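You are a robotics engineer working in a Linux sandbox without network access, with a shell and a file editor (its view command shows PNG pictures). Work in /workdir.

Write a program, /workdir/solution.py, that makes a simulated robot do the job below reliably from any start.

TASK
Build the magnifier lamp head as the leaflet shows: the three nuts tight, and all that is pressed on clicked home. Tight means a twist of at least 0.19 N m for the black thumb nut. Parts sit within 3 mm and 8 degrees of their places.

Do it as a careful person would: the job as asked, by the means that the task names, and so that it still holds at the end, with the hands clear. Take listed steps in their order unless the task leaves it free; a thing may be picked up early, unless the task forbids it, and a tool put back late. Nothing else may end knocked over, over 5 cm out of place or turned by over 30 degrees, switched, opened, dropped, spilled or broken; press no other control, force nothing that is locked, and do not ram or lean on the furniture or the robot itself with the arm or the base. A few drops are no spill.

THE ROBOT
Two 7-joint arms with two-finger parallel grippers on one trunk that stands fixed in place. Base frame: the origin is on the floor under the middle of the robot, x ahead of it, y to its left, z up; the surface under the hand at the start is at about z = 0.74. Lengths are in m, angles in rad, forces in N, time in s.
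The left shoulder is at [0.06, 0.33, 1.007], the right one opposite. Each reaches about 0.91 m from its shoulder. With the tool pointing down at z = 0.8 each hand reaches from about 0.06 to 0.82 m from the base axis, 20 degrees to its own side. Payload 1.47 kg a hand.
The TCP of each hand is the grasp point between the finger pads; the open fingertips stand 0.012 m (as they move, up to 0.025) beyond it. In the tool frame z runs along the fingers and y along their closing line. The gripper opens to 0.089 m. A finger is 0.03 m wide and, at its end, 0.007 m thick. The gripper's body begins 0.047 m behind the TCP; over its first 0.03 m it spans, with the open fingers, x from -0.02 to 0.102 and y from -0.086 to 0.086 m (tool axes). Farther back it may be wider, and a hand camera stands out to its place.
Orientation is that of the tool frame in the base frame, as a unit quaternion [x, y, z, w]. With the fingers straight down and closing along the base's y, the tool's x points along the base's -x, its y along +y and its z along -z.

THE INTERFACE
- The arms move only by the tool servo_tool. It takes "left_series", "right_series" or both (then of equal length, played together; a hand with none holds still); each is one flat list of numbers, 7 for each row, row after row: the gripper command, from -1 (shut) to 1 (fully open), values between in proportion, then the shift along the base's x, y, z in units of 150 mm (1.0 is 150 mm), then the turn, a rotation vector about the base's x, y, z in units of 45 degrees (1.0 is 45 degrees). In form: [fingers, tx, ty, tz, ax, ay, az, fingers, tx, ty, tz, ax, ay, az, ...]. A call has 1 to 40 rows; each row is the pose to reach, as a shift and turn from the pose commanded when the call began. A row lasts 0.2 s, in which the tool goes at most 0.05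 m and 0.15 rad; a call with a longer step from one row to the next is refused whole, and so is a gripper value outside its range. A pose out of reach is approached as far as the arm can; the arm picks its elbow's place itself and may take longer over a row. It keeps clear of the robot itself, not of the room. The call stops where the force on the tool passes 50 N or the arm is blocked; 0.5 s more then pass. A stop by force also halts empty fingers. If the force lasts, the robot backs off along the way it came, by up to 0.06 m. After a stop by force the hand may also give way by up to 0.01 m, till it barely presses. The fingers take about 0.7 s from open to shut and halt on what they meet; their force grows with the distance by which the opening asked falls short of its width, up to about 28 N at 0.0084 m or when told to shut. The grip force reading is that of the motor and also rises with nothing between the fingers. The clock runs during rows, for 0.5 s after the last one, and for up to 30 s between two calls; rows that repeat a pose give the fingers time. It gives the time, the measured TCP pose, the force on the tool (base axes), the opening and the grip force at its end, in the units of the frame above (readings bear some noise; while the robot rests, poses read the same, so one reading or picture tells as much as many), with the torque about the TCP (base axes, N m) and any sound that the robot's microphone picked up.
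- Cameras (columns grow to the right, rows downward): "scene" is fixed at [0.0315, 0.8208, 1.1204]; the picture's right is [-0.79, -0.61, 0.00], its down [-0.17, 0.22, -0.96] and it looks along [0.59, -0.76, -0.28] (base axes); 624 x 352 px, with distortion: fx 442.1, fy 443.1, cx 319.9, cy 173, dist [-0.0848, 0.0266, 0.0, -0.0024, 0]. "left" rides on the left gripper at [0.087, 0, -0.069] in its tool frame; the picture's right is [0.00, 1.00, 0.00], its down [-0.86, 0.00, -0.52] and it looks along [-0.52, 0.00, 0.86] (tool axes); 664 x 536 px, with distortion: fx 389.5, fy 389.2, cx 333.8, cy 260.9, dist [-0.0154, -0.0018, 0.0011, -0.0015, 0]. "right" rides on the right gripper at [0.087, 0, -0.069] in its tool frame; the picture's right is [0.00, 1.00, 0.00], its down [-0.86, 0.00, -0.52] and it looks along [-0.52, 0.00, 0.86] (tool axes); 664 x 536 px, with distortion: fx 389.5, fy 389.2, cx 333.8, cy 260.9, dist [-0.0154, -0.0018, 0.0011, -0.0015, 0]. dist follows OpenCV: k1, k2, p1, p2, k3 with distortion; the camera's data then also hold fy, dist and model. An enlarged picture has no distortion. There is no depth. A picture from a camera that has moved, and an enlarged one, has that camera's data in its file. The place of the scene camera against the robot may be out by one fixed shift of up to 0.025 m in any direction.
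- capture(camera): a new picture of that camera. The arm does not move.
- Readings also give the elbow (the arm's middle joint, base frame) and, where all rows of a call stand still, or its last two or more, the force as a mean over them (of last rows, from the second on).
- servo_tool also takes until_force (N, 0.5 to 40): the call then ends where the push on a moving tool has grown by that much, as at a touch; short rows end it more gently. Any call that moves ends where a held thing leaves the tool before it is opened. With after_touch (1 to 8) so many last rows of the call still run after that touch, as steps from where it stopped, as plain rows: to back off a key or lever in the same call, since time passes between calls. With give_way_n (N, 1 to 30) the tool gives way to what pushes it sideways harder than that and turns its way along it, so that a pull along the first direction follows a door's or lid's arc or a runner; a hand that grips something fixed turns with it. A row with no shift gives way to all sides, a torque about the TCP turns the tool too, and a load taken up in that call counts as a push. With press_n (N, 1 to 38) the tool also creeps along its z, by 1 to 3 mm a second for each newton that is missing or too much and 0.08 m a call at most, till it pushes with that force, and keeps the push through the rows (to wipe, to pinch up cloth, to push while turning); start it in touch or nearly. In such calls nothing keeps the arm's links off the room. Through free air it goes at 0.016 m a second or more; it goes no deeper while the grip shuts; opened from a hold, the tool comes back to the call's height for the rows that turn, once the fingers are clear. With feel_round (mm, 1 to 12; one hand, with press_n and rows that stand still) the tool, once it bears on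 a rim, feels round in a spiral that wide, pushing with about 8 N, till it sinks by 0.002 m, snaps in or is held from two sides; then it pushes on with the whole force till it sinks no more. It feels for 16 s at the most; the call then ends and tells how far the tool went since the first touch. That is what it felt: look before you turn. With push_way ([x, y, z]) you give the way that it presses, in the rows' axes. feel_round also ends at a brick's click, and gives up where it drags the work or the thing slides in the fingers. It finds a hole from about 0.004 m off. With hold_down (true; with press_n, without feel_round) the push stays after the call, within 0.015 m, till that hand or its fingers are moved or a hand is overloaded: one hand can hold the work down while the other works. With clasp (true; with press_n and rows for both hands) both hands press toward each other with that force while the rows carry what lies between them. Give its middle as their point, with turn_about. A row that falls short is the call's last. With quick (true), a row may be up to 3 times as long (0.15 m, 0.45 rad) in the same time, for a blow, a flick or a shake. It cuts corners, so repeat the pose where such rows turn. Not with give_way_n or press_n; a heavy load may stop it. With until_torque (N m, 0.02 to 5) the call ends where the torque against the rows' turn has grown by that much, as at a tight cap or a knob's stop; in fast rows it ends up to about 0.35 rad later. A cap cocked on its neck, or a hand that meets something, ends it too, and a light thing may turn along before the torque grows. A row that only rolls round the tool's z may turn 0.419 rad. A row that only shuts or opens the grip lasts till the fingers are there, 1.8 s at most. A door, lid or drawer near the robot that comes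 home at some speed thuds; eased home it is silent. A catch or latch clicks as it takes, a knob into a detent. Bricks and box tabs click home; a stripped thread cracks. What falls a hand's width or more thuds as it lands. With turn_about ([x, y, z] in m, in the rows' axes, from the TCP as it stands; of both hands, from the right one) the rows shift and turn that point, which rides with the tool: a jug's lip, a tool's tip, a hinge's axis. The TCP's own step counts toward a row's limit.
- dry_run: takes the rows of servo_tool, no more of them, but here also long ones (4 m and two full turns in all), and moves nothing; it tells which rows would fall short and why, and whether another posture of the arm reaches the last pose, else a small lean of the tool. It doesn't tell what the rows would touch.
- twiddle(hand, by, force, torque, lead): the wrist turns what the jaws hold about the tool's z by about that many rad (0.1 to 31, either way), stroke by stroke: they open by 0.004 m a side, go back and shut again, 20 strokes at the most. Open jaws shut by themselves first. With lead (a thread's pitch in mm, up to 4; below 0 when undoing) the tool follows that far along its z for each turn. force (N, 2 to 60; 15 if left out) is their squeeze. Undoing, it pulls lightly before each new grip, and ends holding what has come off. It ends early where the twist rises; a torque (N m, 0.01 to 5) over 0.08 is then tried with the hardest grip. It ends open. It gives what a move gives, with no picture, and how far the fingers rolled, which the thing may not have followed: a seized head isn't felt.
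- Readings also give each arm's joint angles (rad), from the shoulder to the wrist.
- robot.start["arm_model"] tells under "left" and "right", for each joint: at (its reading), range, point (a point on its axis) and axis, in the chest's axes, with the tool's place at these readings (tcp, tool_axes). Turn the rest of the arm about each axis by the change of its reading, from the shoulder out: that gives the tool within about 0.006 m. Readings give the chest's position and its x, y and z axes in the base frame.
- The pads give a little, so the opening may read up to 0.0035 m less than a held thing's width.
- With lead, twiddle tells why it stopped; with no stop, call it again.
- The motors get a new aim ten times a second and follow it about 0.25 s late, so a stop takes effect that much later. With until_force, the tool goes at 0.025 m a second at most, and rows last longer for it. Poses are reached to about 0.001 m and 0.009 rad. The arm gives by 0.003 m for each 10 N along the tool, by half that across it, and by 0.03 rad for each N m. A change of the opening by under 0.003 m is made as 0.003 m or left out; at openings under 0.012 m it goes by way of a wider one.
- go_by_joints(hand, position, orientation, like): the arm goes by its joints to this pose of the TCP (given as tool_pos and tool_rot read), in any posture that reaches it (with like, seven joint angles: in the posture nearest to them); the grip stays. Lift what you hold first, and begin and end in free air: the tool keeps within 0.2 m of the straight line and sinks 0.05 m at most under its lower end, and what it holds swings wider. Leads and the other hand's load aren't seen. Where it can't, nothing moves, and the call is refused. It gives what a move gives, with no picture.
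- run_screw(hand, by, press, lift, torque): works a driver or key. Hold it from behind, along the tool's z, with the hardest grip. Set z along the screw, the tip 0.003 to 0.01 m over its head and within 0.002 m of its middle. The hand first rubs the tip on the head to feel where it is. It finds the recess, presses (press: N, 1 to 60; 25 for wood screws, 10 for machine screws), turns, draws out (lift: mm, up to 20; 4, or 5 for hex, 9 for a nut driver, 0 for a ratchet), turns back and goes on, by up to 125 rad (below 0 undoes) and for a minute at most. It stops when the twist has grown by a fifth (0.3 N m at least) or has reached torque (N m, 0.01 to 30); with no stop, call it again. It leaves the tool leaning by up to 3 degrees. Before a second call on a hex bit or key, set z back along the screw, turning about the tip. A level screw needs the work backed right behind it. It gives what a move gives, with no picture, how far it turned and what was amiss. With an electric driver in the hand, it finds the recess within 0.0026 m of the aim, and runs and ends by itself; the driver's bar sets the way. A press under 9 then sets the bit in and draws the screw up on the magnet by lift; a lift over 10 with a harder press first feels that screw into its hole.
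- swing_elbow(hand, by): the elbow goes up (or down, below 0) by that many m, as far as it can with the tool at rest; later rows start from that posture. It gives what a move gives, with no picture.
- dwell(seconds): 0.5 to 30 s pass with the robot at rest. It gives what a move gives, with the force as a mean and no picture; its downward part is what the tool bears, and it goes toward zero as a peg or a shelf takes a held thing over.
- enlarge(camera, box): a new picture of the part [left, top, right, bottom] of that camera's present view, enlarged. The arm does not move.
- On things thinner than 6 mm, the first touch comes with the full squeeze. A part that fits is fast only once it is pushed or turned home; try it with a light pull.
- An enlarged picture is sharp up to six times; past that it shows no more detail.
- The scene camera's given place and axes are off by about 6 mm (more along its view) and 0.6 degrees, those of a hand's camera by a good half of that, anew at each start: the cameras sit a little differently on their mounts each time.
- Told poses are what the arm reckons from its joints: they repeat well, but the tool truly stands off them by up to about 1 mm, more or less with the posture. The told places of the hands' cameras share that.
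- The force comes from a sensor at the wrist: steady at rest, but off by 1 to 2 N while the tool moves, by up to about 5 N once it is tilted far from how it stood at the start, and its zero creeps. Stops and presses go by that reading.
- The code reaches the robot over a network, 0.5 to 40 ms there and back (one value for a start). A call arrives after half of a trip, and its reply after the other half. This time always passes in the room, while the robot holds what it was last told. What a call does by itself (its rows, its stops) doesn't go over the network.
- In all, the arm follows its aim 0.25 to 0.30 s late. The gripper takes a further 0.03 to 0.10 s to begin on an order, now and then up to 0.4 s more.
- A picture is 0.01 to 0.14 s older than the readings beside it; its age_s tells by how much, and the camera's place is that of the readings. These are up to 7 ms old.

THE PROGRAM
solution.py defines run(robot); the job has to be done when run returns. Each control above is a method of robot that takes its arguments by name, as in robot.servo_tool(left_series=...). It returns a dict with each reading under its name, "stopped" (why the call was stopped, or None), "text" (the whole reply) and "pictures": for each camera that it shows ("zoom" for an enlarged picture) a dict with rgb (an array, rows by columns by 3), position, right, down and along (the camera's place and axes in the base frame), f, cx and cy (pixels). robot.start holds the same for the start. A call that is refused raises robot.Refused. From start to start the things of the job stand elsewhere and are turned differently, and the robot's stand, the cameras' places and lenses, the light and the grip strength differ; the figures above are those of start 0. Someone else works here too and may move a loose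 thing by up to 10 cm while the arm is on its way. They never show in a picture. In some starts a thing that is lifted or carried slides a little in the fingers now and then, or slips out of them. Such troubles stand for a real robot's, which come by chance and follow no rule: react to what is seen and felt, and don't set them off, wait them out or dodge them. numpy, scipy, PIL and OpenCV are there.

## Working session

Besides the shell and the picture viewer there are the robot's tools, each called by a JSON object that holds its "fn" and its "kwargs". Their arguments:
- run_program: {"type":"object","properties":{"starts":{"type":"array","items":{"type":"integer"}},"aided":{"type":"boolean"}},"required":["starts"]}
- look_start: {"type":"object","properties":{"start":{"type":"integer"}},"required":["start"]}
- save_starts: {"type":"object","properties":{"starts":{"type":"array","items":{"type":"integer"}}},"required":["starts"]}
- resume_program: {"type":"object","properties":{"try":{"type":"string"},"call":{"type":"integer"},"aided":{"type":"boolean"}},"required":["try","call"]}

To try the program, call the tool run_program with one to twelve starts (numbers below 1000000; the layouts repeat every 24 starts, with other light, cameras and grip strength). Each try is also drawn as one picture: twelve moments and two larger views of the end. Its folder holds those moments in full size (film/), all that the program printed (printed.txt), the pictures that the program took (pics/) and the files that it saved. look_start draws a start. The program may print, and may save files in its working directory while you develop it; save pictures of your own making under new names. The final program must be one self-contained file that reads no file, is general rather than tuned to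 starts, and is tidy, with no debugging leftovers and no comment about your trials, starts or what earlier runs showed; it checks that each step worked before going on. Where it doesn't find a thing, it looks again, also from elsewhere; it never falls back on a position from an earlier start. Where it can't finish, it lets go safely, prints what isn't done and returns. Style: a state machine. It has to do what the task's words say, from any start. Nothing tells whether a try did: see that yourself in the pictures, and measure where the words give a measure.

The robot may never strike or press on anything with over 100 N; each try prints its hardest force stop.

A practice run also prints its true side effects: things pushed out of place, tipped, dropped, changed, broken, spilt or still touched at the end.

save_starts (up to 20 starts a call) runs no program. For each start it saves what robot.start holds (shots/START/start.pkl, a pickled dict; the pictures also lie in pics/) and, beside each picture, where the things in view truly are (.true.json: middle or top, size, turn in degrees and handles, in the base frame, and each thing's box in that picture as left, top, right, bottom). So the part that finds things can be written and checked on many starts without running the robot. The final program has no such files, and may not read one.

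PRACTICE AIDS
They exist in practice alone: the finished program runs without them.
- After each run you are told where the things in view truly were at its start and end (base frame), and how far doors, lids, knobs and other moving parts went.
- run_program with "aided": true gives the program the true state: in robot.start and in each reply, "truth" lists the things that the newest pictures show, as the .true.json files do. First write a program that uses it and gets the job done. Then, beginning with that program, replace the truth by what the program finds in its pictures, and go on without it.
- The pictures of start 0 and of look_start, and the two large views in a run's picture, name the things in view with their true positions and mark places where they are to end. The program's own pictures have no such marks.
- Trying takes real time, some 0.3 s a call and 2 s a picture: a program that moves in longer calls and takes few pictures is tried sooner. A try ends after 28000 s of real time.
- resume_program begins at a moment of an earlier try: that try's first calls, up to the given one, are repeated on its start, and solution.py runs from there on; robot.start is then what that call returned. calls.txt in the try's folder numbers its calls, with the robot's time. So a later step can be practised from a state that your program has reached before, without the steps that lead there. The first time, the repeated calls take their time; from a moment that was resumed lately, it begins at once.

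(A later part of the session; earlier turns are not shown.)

View /tmp/hidden.png

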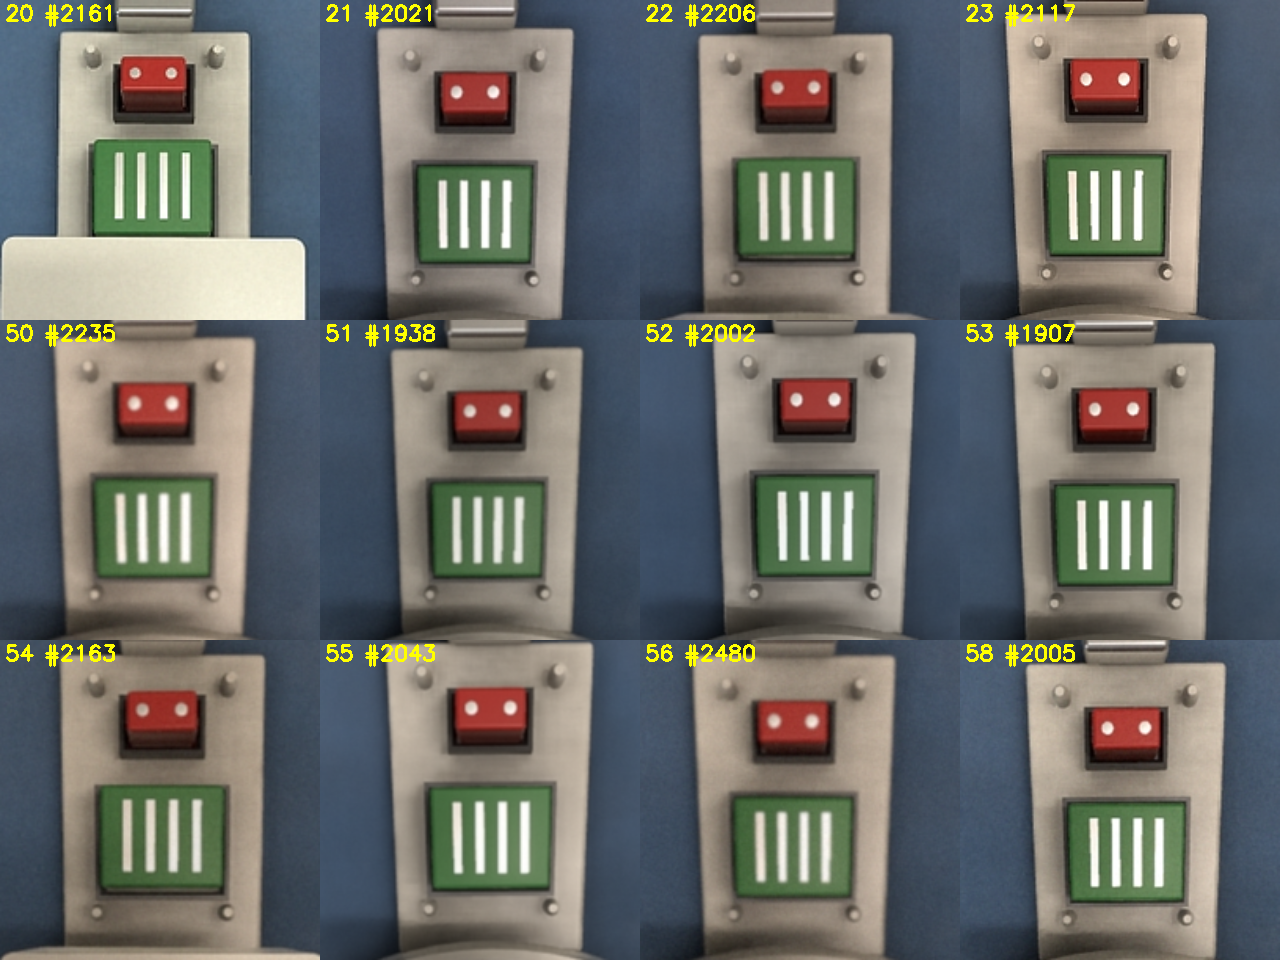

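```bash
cd /workdir; sed -n '60,330p' runs/045_start20/calls.txt | awk '{printf "%s:%s:%s ", $1,$2,substr($4,1,5)} END{print ""}' | fold -w 220; grep -c . runs/045_start20/calls.txt; grep -v -E "servo_tool$|dwell$|enlarge$|dry_run$|swing_elbow$" runs/045_*/calls.txt | head -20
```

```text
60:79.7:enlar 61:81.5:servo 62:82.2:servo 63:83.2:dwell 64:83.3:enlar 65:85.2:servo 66:86.3:dwell 67:86.3:enlar 68:87.8:servo 69:88.9:dwell 70:88.9:enlar 71:92.9:servo 72:94.0:dwell 73:94.0:enlar 74:96.5:servo 75:97.6:dw
ell 76:97.6:enlar 77:103.1:servo 78:104.1:servo 79:105.1:dwell 80:105.1:enlar 81:107.7:servo 82:108.7:dwell 83:108.7:enlar 84:111.6:servo 85:114.5:servo 86:115.6:dwell 87:115.6:enlar 88:118.1:servo 89:119.2:dwell 90:119.
2:enlar 91:123.9:servo 92:124.9:servo 93:125.9:dwell 94:125.9:enlar 95:127.7:servo 96:128.7:dwell 97:128.8:enlar 98:140.8:servo 99:144.0:servo 100:145.5:servo 101:146.5:dwell 102:146.6:enlar 103:148.3:servo 104:149.3:dwe
ll 105:149.3:enlar 106:151.1:servo 107:152.1:dwell 108:152.1:enlar 109:152.8:dry_r 110:153.9:servo 111:158.8:servo 112:160.9:servo 113:163.1:servo 114:164.1:dwell 115:164.2:enlar 116:165.4:servo 117:166.5:dwell 118:168.8
:servo 119:169.8:dwell 120:170.6:servo 121:171.6:dwell 122:172.3:servo 123:173.4:dwell 124:174.1:servo 125:175.2:dwell 126:175.9:servo 127:176.9:dwell 128:177.7:servo 129:178.7:dwell 130:179.6:servo 131:180.7:dwell 132:1
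82.0:servo 133:184.2:servo 134:185.2:dwell 135:185.2:enlar 136:186.0:servo 137:188.8:servo 138:189.8:dwell 139:189.8:enlar 140:189.9:enlar 141:191.1:servo 142:192.1:dwell 143:192.8:servo 144:193.9:dwell 145:194.6:servo 1
46:195.6:dwell 147:196.4:servo 148:197.4:dwell 149:198.2:servo 150:199.2:dwell 151:201.1:servo 152:202.2:dwell 153:203.1:servo 154:204.4:servo 155:205.9:servo 156:206.7:servo 157:207.7:dwell 158:207.7:enlar 159:209.3:ser
vo 160:210.3:dwell 161:210.3:enlar 162:211.9:servo 163:212.9:dwell 164:213.0:enlar 165:214.3:servo 166:217.4:servo 167:218.9:servo 168:219.9:dwell 169:219.9:enlar 170:221.5:servo 171:222.5:dwell 172:222.6:enlar 173:224.1
:servo 174:225.1:dwell 175:225.2:enlar 176:226.4:servo 177:227.3:servo 178:228.0:servo 179:229.0:dwell 180:229.1:enlar 181:230.7:servo 182:231.8:dwell 183:231.8:enlar 184:234.1:servo 185:235.1:dwell 186:235.2:enlar 187:2
36.4:servo 188:237.1:servo 189:238.1:swing 190:239.6:servo 191:240.6:dwell 192:240.6:enlar 193:242.9:servo 194:244.0:dwell 195:244.0:enlar 196:245.6:servo 197:246.6:dwell 198:246.6:enlar 199:247.8:servo 200:248.7:servo 2
01:249.5:servo 202:250.5:dwell 203:250.5:enlar 204:252.1:servo 205:253.1:dwell 206:253.2:enlar 207:254.9:servo 208:255.9:dwell 209:256.0:enlar 210:265.2:dry_r 211:266.4:servo 212:271.1:servo 213:272.6:servo 214:274.9:ser
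vo 215:275.9:dwell 216:276.0:enlar 217:278.0:servo 218:279.0:dwell 219:279.8:servo 220:280.8:dwell 221:283.1:servo 222:284.2:dwell 223:284.9:servo 224:285.9:dwell 225:286.7:servo 226:287.7:dwell 227:288.5:servo 228:289.5
:dwell 229:290.6:servo 230:291.7:dwell 231:293.2:servo 232:294.7:servo 233:295.8:dwell 234:295.8:enlar 235:298.3:servo 236:299.4:dwell 237:299.4:enlar 238:304.9:servo 239:305.8:servo 240:306.9:dwell 241:306.9:enlar 242:3
08.6:servo 243:309.9:swing 244:311.0:dwell 245:311.0:enlar 246:313.3:servo 247:314.3:swing 248:316.4:servo 249:317.4:dwell 250:317.5:enlar 251:320.0:servo 252:321.0:dwell 253:321.0:enlar 254:325.8:servo 255:327.5:servo 2
56:328.5:dwell 257:328.6:enlar 258:330.3:servo 259:331.3:dwell 260:331.4:enlar 261:334.6:servo 262:338.2:servo 263:339.2:dwell 264:339.2:enlar 265:364.1:servo 266:364.9:servo 267:365.9:dwell 268:365.9:enlar 269:367.5:ser
vo 270:368.5:dwell 271:368.6:enlar 272:370.1:servo 273:371.1:dwell 274:371.2:enlar 275:379.5:servo 276:380.5:dwell 277:380.6:enlar 278:382.3:servo 279:383.4:dwell 280:383.4:enlar 281:388.1:servo 282:389.1:servo 283:390.1
:dwell 284:390.1:enlar 285:391.9:servo 286:392.9:dwell 287:393.0:enlar 288:395.3:servo 289:396.2:swing 290:399.1:servo 291:400.1:dwell 292:400.2:enlar 293:401.9:servo 294:402.9:dwell 295:403.0:enlar 296:408.5:servo 297:4
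09.4:servo 298:410.5:dwell 299:410.5:enlar 300:412.2:servo 301:413.3:dwell 302:413.3:enlar 303:415.9:servo 304:420.5:servo 305:421.5:dwell 306:421.6:enlar 307:446.3:servo 308:447.1:servo 309:448.1:dwell 310:448.1:enlar 3
11:449.7:servo 312:450.7:dwell 313:450.8:enlar 314:452.5:servo 315:453.5:dwell 316:453.5:enlar 317:461.7:servo 318:462.7:dwell 319:462.8:enlar 320:464.5:servo 321:465.5:dwell 322:465.6:enlar 323:470.3:servo 324:471.3:ser
vo 325:472.3:dwell 326:472.3:enlar 327:474.1:servo 328:475.1:dwell 329:475.1:enlar 330:477.4:servo 
2254
runs/045_start22/calls.txt:1809 2316.6 s go_by_joints
runs/045_start50/calls.txt:1847 2399.0 s go_by_joints
runs/045_start50/calls.txt:1891 2459.1 s go_by_joints
runs/045_start52/calls.txt:2069 2566.6 s go_by_joints
runs/045_start54/calls.txt:1827 2343.0 s go_by_joints
runs/045_start54/calls.txt:1919 2461.5 s go_by_joints
runs/045_start55/calls.txt:1872 2388.6 s go_by_joints
runs/045_start58/calls.txt:1729 2220.3 s go_by_joints
```

```bash
cd /workdir; cat > /tmp/mont.py <<'EOF'
import sys,cv2,numpy as np
run,cols,scale=sys.argv[1],int(sys.argv[2]),float(sys.argv[3]); ims=[]
for n in sys.argv[4:]:
    im=cv2.imread(f'runs/{run}/pics/{int(n):03d}_zoom.png')
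    im=cv2.resize(im,(int(664*scale),int(536*scale))); cv2.putText(im,n,(5,22),0,0.7,(0,255,255),2); ims.append(im)
while len(ims)%cols: ims.append(ims[0]*0)
cv2.imwrite('/tmp/m.png',np.vstack([np.hstack(ims[i:i+cols]) for i in range(0,len(ims),cols)]))
EOF
ls runs/045_start20/pics | grep png | sort -n | awk -F_ '$1>200 && $1<420{printf $1" "}'; python3 /tmp/mont.py 045_start20 4 0.7 203 216 234 237 257 260 264 268 299 302 306 310; cp /tmp/m.png /tmp/m20.png
```

```text
203 208 211 215 221 224 228 233 236 239 247 267 270 274 279 284 287 292 295 299 304 307 310 313 317 321 324 329 332 337 340 344 349 352 355 358 361 366 369 373 376 380 384 388 392 395 398 403 406 409 414 417 [ WARN:0@0.035] global loadsave.cpp:275 findDecoder imread_('runs/045_start20/pics/216_zoom.png'): can't open/read file: check file path/integrity
Traceback (most recent call last):
  File "/tmp/mont.py", line 5, in <module>
    im=cv2.resize(im,(int(664*scale),int(536*scale))); cv2.putText(im,n,(5,22),0,0.7,(0,255,255),2); ims.append(im)
cv2.error: OpenCV(4.12.0) /io/opencv/modules/imgproc/src/resize.cpp:4208: error: (-215:Assertion failed) !ssize.empty() in function 'resize'

cp: cannot stat '/tmp/m.png': No such file or directory
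```

View /tmp/m20.png

```text
The path /tmp/m20.png does not exist. Please provide a valid path.
```

```bash
cd /workdir; python3 /tmp/mont.py 045_start20 4 0.7 239 247 267 270 274 279 284 287 292 295 299 304 307 310 313 317; cp /tmp/m.png /tmp/m20.png
```

```text
(no output)
```

View /tmp/m20.png

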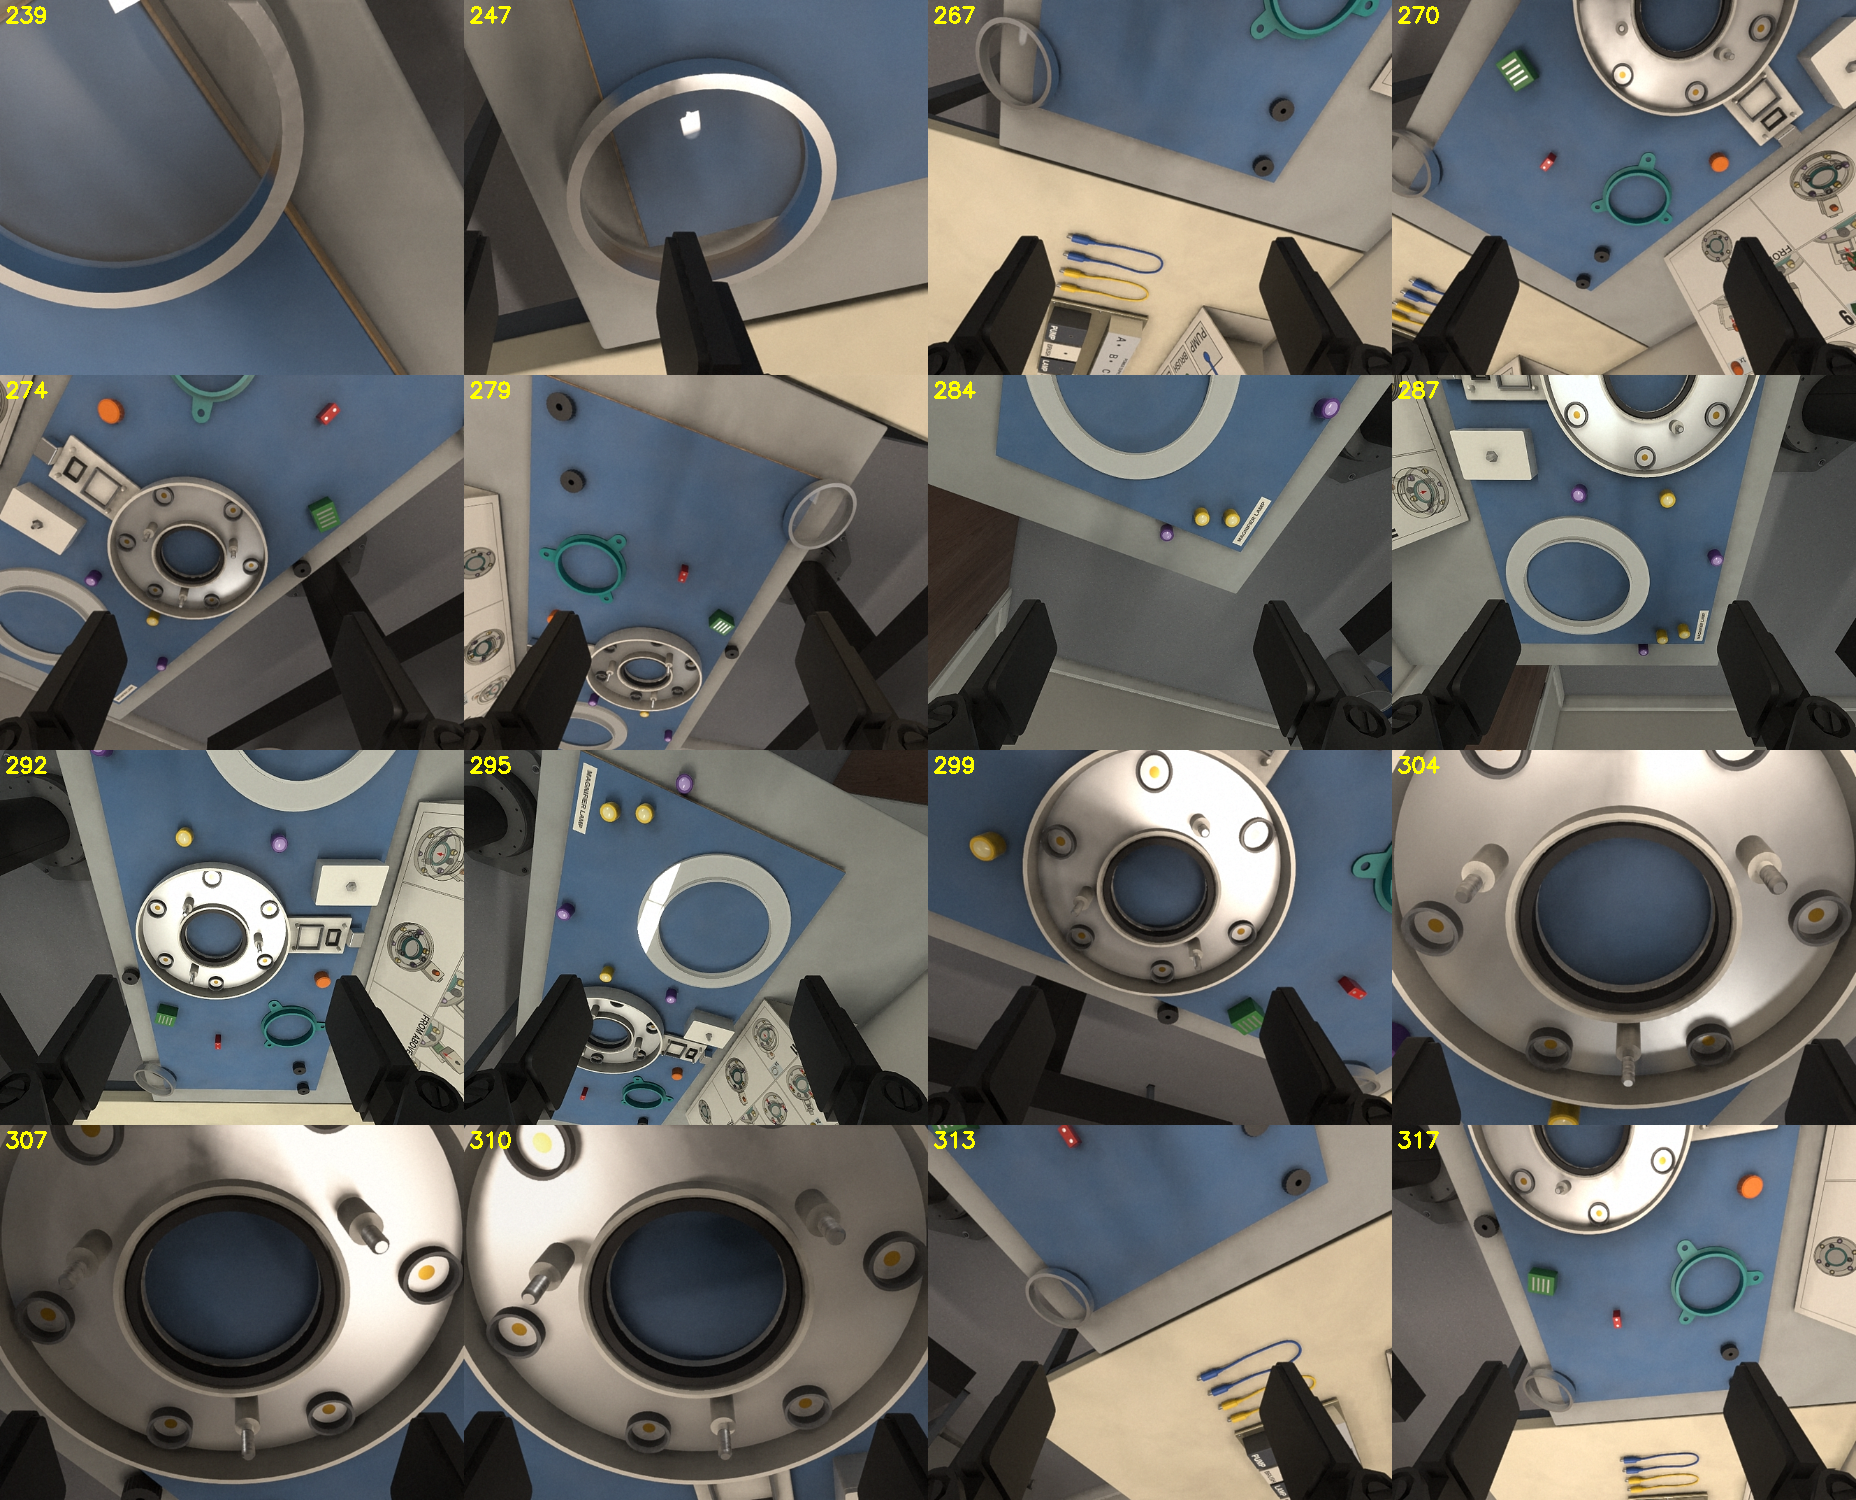

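```bash
cd /workdir; for s in 52 22 50; do python3 - $s <<'EOF'
import sys,glob
s=sys.argv[1]
calls=[l.split() for l in open(f'runs/045_start{s}/calls.txt')]
en=[(int(c[0]),float(c[1])) for c in calls if c[3]=='enlarge']
pics=sorted(int(f.split('/')[-1].split('_')[0]) for f in glob.glob(f'runs/045_start{s}/pics/*_zoom.png'))
print(s,len(en),len(pics))
# surveys show as long computing gaps
gaps=[(calls[i][0],calls[i][1]) for i in range(1,len(calls)) if float(calls[i][1])-float(calls[i-1][1])>9 and calls[i-1][3]=='enlarge']
print(' gaps',gaps)
m=list(zip(en,pics))
if s=='52': print([(p,t) for (c,t),p in m if t>2450])
if s=='22': print([(p,t) for (c,t),p in m if 130<t<330])
if s=='50': print([(p,t) for (c,t),p in m if 2330<t<2620])
EOF
done
```

```text
52 255 255
 gaps [('95', '129.7'), ('1062', '1385.2'), ('2113', '2641.3')]
[(2052, 2457.2), (2072, 2483.7), (2075, 2486.3), (2078, 2489.1), (2085, 2499.9), (2095, 2511.1), (2099, 2514.8), (2100, 2514.8), (2123, 2540.5), (2126, 2543.1), (2129, 2545.8), (2134, 2550.6), (2148, 2574.5), (2151, 2577.3), (2156, 2584.1), (2159, 2586.9), (2163, 2593.3), (2166, 2596.9), (2170, 2604.4), (2173, 2607.4), (2178, 2616.6), (2181, 2625.0), (2184, 2627.6), (2187, 2630.2), (2191, 2643.5), (2194, 2646.1), (2197, 2648.7), (2202, 2654.1), (2212, 2666.3), (2216, 2670.4), (2217, 2670.8), (2226, 2681.5), (2229, 2684.3), (2232, 2687.1)]
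22 314 314
 gaps [('95', '130.5'), ('156', '231.2'), ('666', '887.7'), ('2289', '2948.9')]
[(118, 135.6), (122, 138.4), (125, 141.1), (133, 153.3), (150, 172.1), (153, 174.9), (158, 181.8), (161, 184.6), (167, 191.3), (170, 194.5), (175, 201.5), (178, 204.3), (181, 210.1), (186, 233.1), (189, 235.8), (192, 238.6), (199, 249.2), (211, 261.4), (215, 266.1), (216, 266.2), (238, 288.1), (241, 290.7), (244, 293.3), (252, 305.1), (255, 307.8), (258, 310.4), (264, 317.1), (268, 319.7), (271, 322.3)]
50 266 266
 gaps [('95', '131.5'), ('850', '1112.6'), ('1125', '1513.5'), ('2317', '2990.0')]
[(1886, 2346.3), (1889, 2348.9), (1892, 2351.6), (1900, 2363.2), (1924, 2403.0), (1927, 2405.8), (1930, 2408.5), (1937, 2420.1), (1969, 2464.0), (1972, 2467.0), (1976, 2473.8), (1979, 2476.7), (1984, 2484.3), (1987, 2487.9), (1991, 2495.6), (1994, 2498.5), (1998, 2504.2), (2002, 2515.2), (2005, 2517.9), (2008, 2520.5), (2014, 2530.1), (2017, 2532.8), (2020, 2536.2), (2027, 2547.5), (2038, 2561.2), (2042, 2566.2), (2043, 2566.3), (2077, 2604.8), (2080, 2607.8), (2083, 2610.6)]
```

```bash
cd /workdir; python3 /tmp/mont.py 045_start52 4 0.65 2134 2151 2156 2184; cp /tmp/m.png /tmp/m1.png; python3 /tmp/mont.py 045_start22 4 0.65 133 153 158 189; cp /tmp/m.png /tmp/m2.png; python3 /tmp/mont.py 045_start50 4 0.65 1900 1937 1972 2005; python3 -c "
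import cv2,numpy as np
cv2.imwrite('/tmp/m3.png',np.vstack([cv2.imread(f) for f in ('/tmp/m1.png','/tmp/m2.png','/tmp/m.png')]))"; sed -n '2056,2074p' runs/045_start52/calls.txt | tr '\n' ';'; echo; sed -n '1838,1896p' runs/045_start50/calls.txt | tr '\n' ';'
```

```text
2056 2546.2 s dry_run;2057 2547.5 s servo_tool;2058 2549.6 s servo_tool;2059 2550.6 s dwell;2060 2550.6 s enlarge;2061 2551.9 s servo_tool;2062 2552.9 s dwell;2063 2555.5 s servo_tool;2064 2556.5 s dwell;2065 2557.7 s servo_tool;2066 2558.7 s dwell;2067 2560.3 s servo_tool;2068 2562.5 s servo_tool;2069 2566.6 s go_by_joints;2070 2570.8 s servo_tool;2071 2571.9 s swing_elbow;2072 2573.5 s servo_tool;2073 2574.5 s dwell;2074 2574.5 s enlarge;
1838 2376.4 s dry_run;1839 2382.4 s servo_tool;1840 2385.2 s servo_tool;1841 2386.2 s dwell;1842 2387.2 s servo_tool;1843 2388.2 s servo_tool;1844 2389.8 s servo_tool;1845 2393.0 s servo_tool;1846 2394.5 s servo_tool;1847 2399.0 s go_by_joints;1848 2401.2 s servo_tool;1849 2402.0 s servo_tool;1850 2403.0 s dwell;1851 2403.0 s enlarge;1852 2404.8 s servo_tool;1853 2405.8 s dwell;1854 2405.8 s enlarge;1855 2407.4 s servo_tool;1856 2408.5 s dwell;1857 2408.5 s enlarge;1858 2410.6 s dry_run;1859 2411.8 s servo_tool;1860 2415.8 s servo_tool;1861 2417.0 s swing_elbow;1862 2419.0 s servo_tool;1863 2420.0 s dwell;1864 2420.1 s enlarge;1865 2421.4 s servo_tool;1866 2422.5 s dwell;1867 2425.1 s servo_tool;1868 2426.1 s dwell;1869 2426.9 s servo_tool;1870 2427.9 s dwell;1871 2428.7 s servo_tool;1872 2429.7 s dwell;1873 2430.5 s servo_tool;1874 2431.6 s dwell;1875 2432.5 s servo_tool;1876 2433.6 s dwell;1877 2434.9 s servo_tool;1878 2437.2 s servo_tool;1879 2439.3 s servo_tool;1880 2439.4 s dry_run;1881 2441.1 s servo_tool;1882 2442.5 s swing_elbow;1883 2442.5 s dry_run;1884 2446.3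 s servo_tool;1885 2449.0 s servo_tool;1886 2450.0 s dwell;1887 2451.0 s servo_tool;1888 2452.0 s servo_tool;1889 2453.4 s servo_tool;1890 2455.1 s servo_tool;1891 2459.1 s go_by_joints;1892 2461.3 s servo_tool;1893 2462.9 s swing_elbow;1894 2464.0 s dwell;1895 2464.0 s enlarge;1896 2465.9 s servo_tool;
```

View /tmp/m3.png

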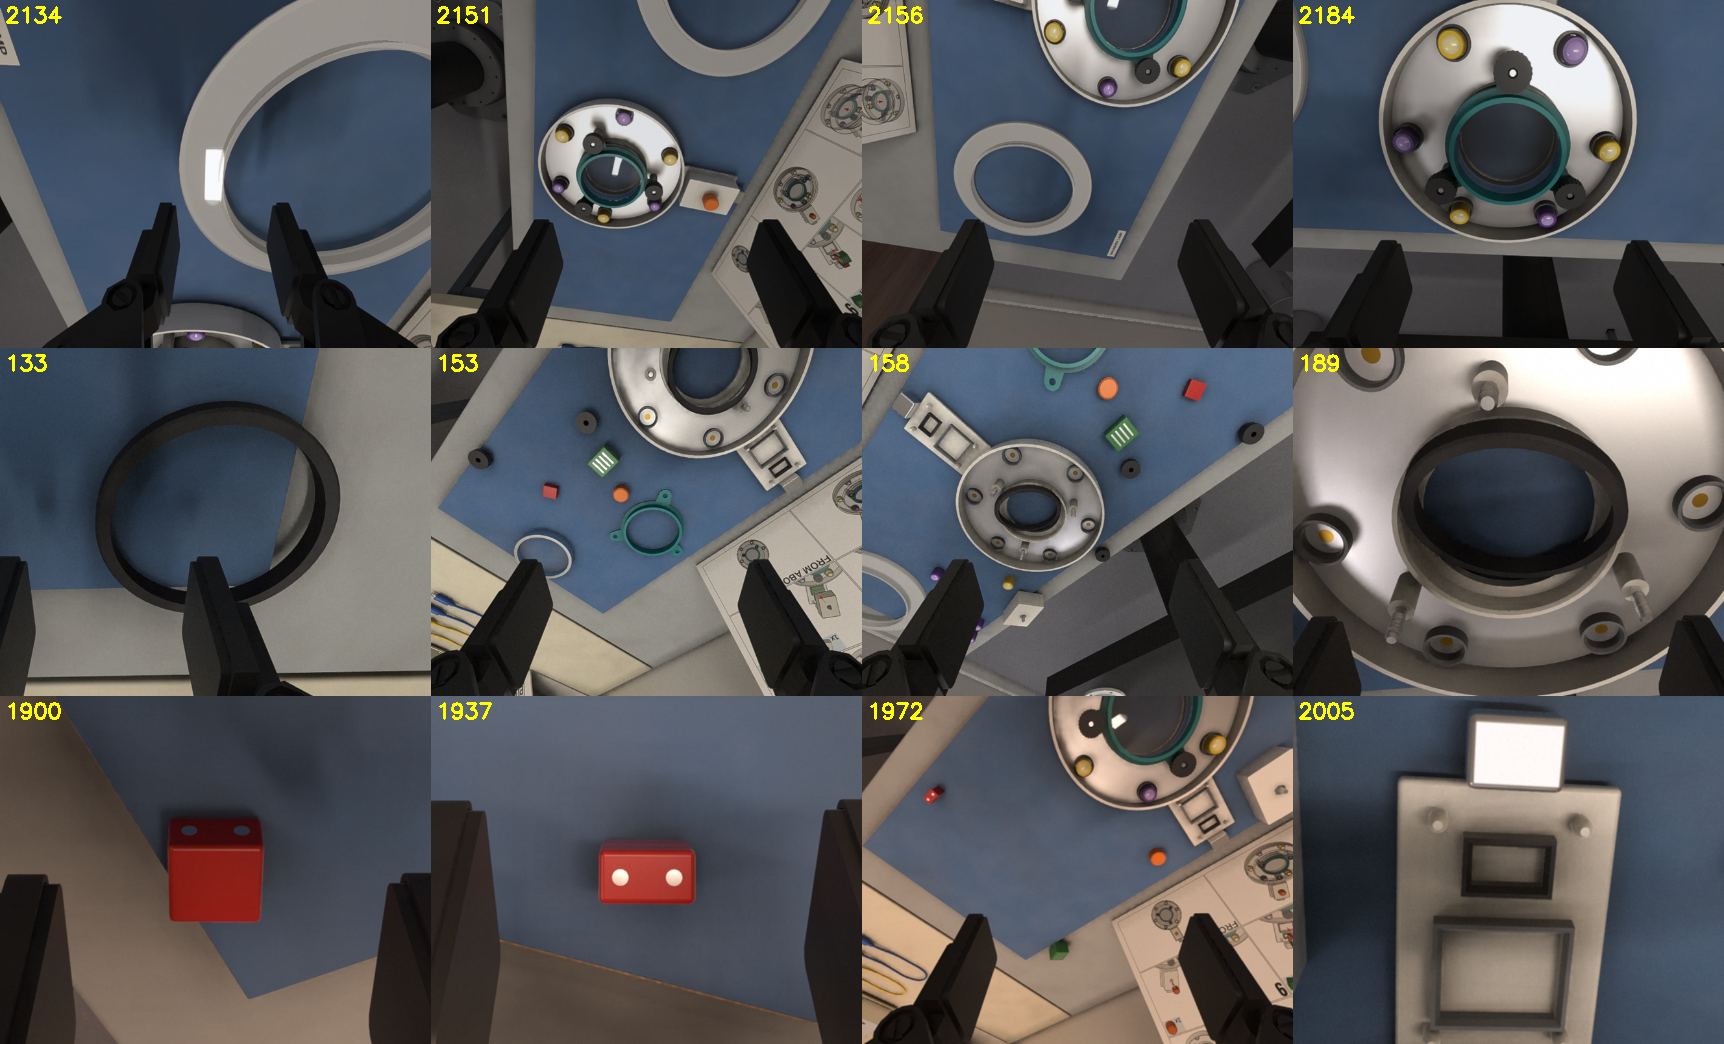

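```bash
cd /workdir; md5sum solution.py; cp solution.py /workdir/dev/final_045.py
```

```text
59aafb68c37e141da35e9b247187c049  solution.py
```

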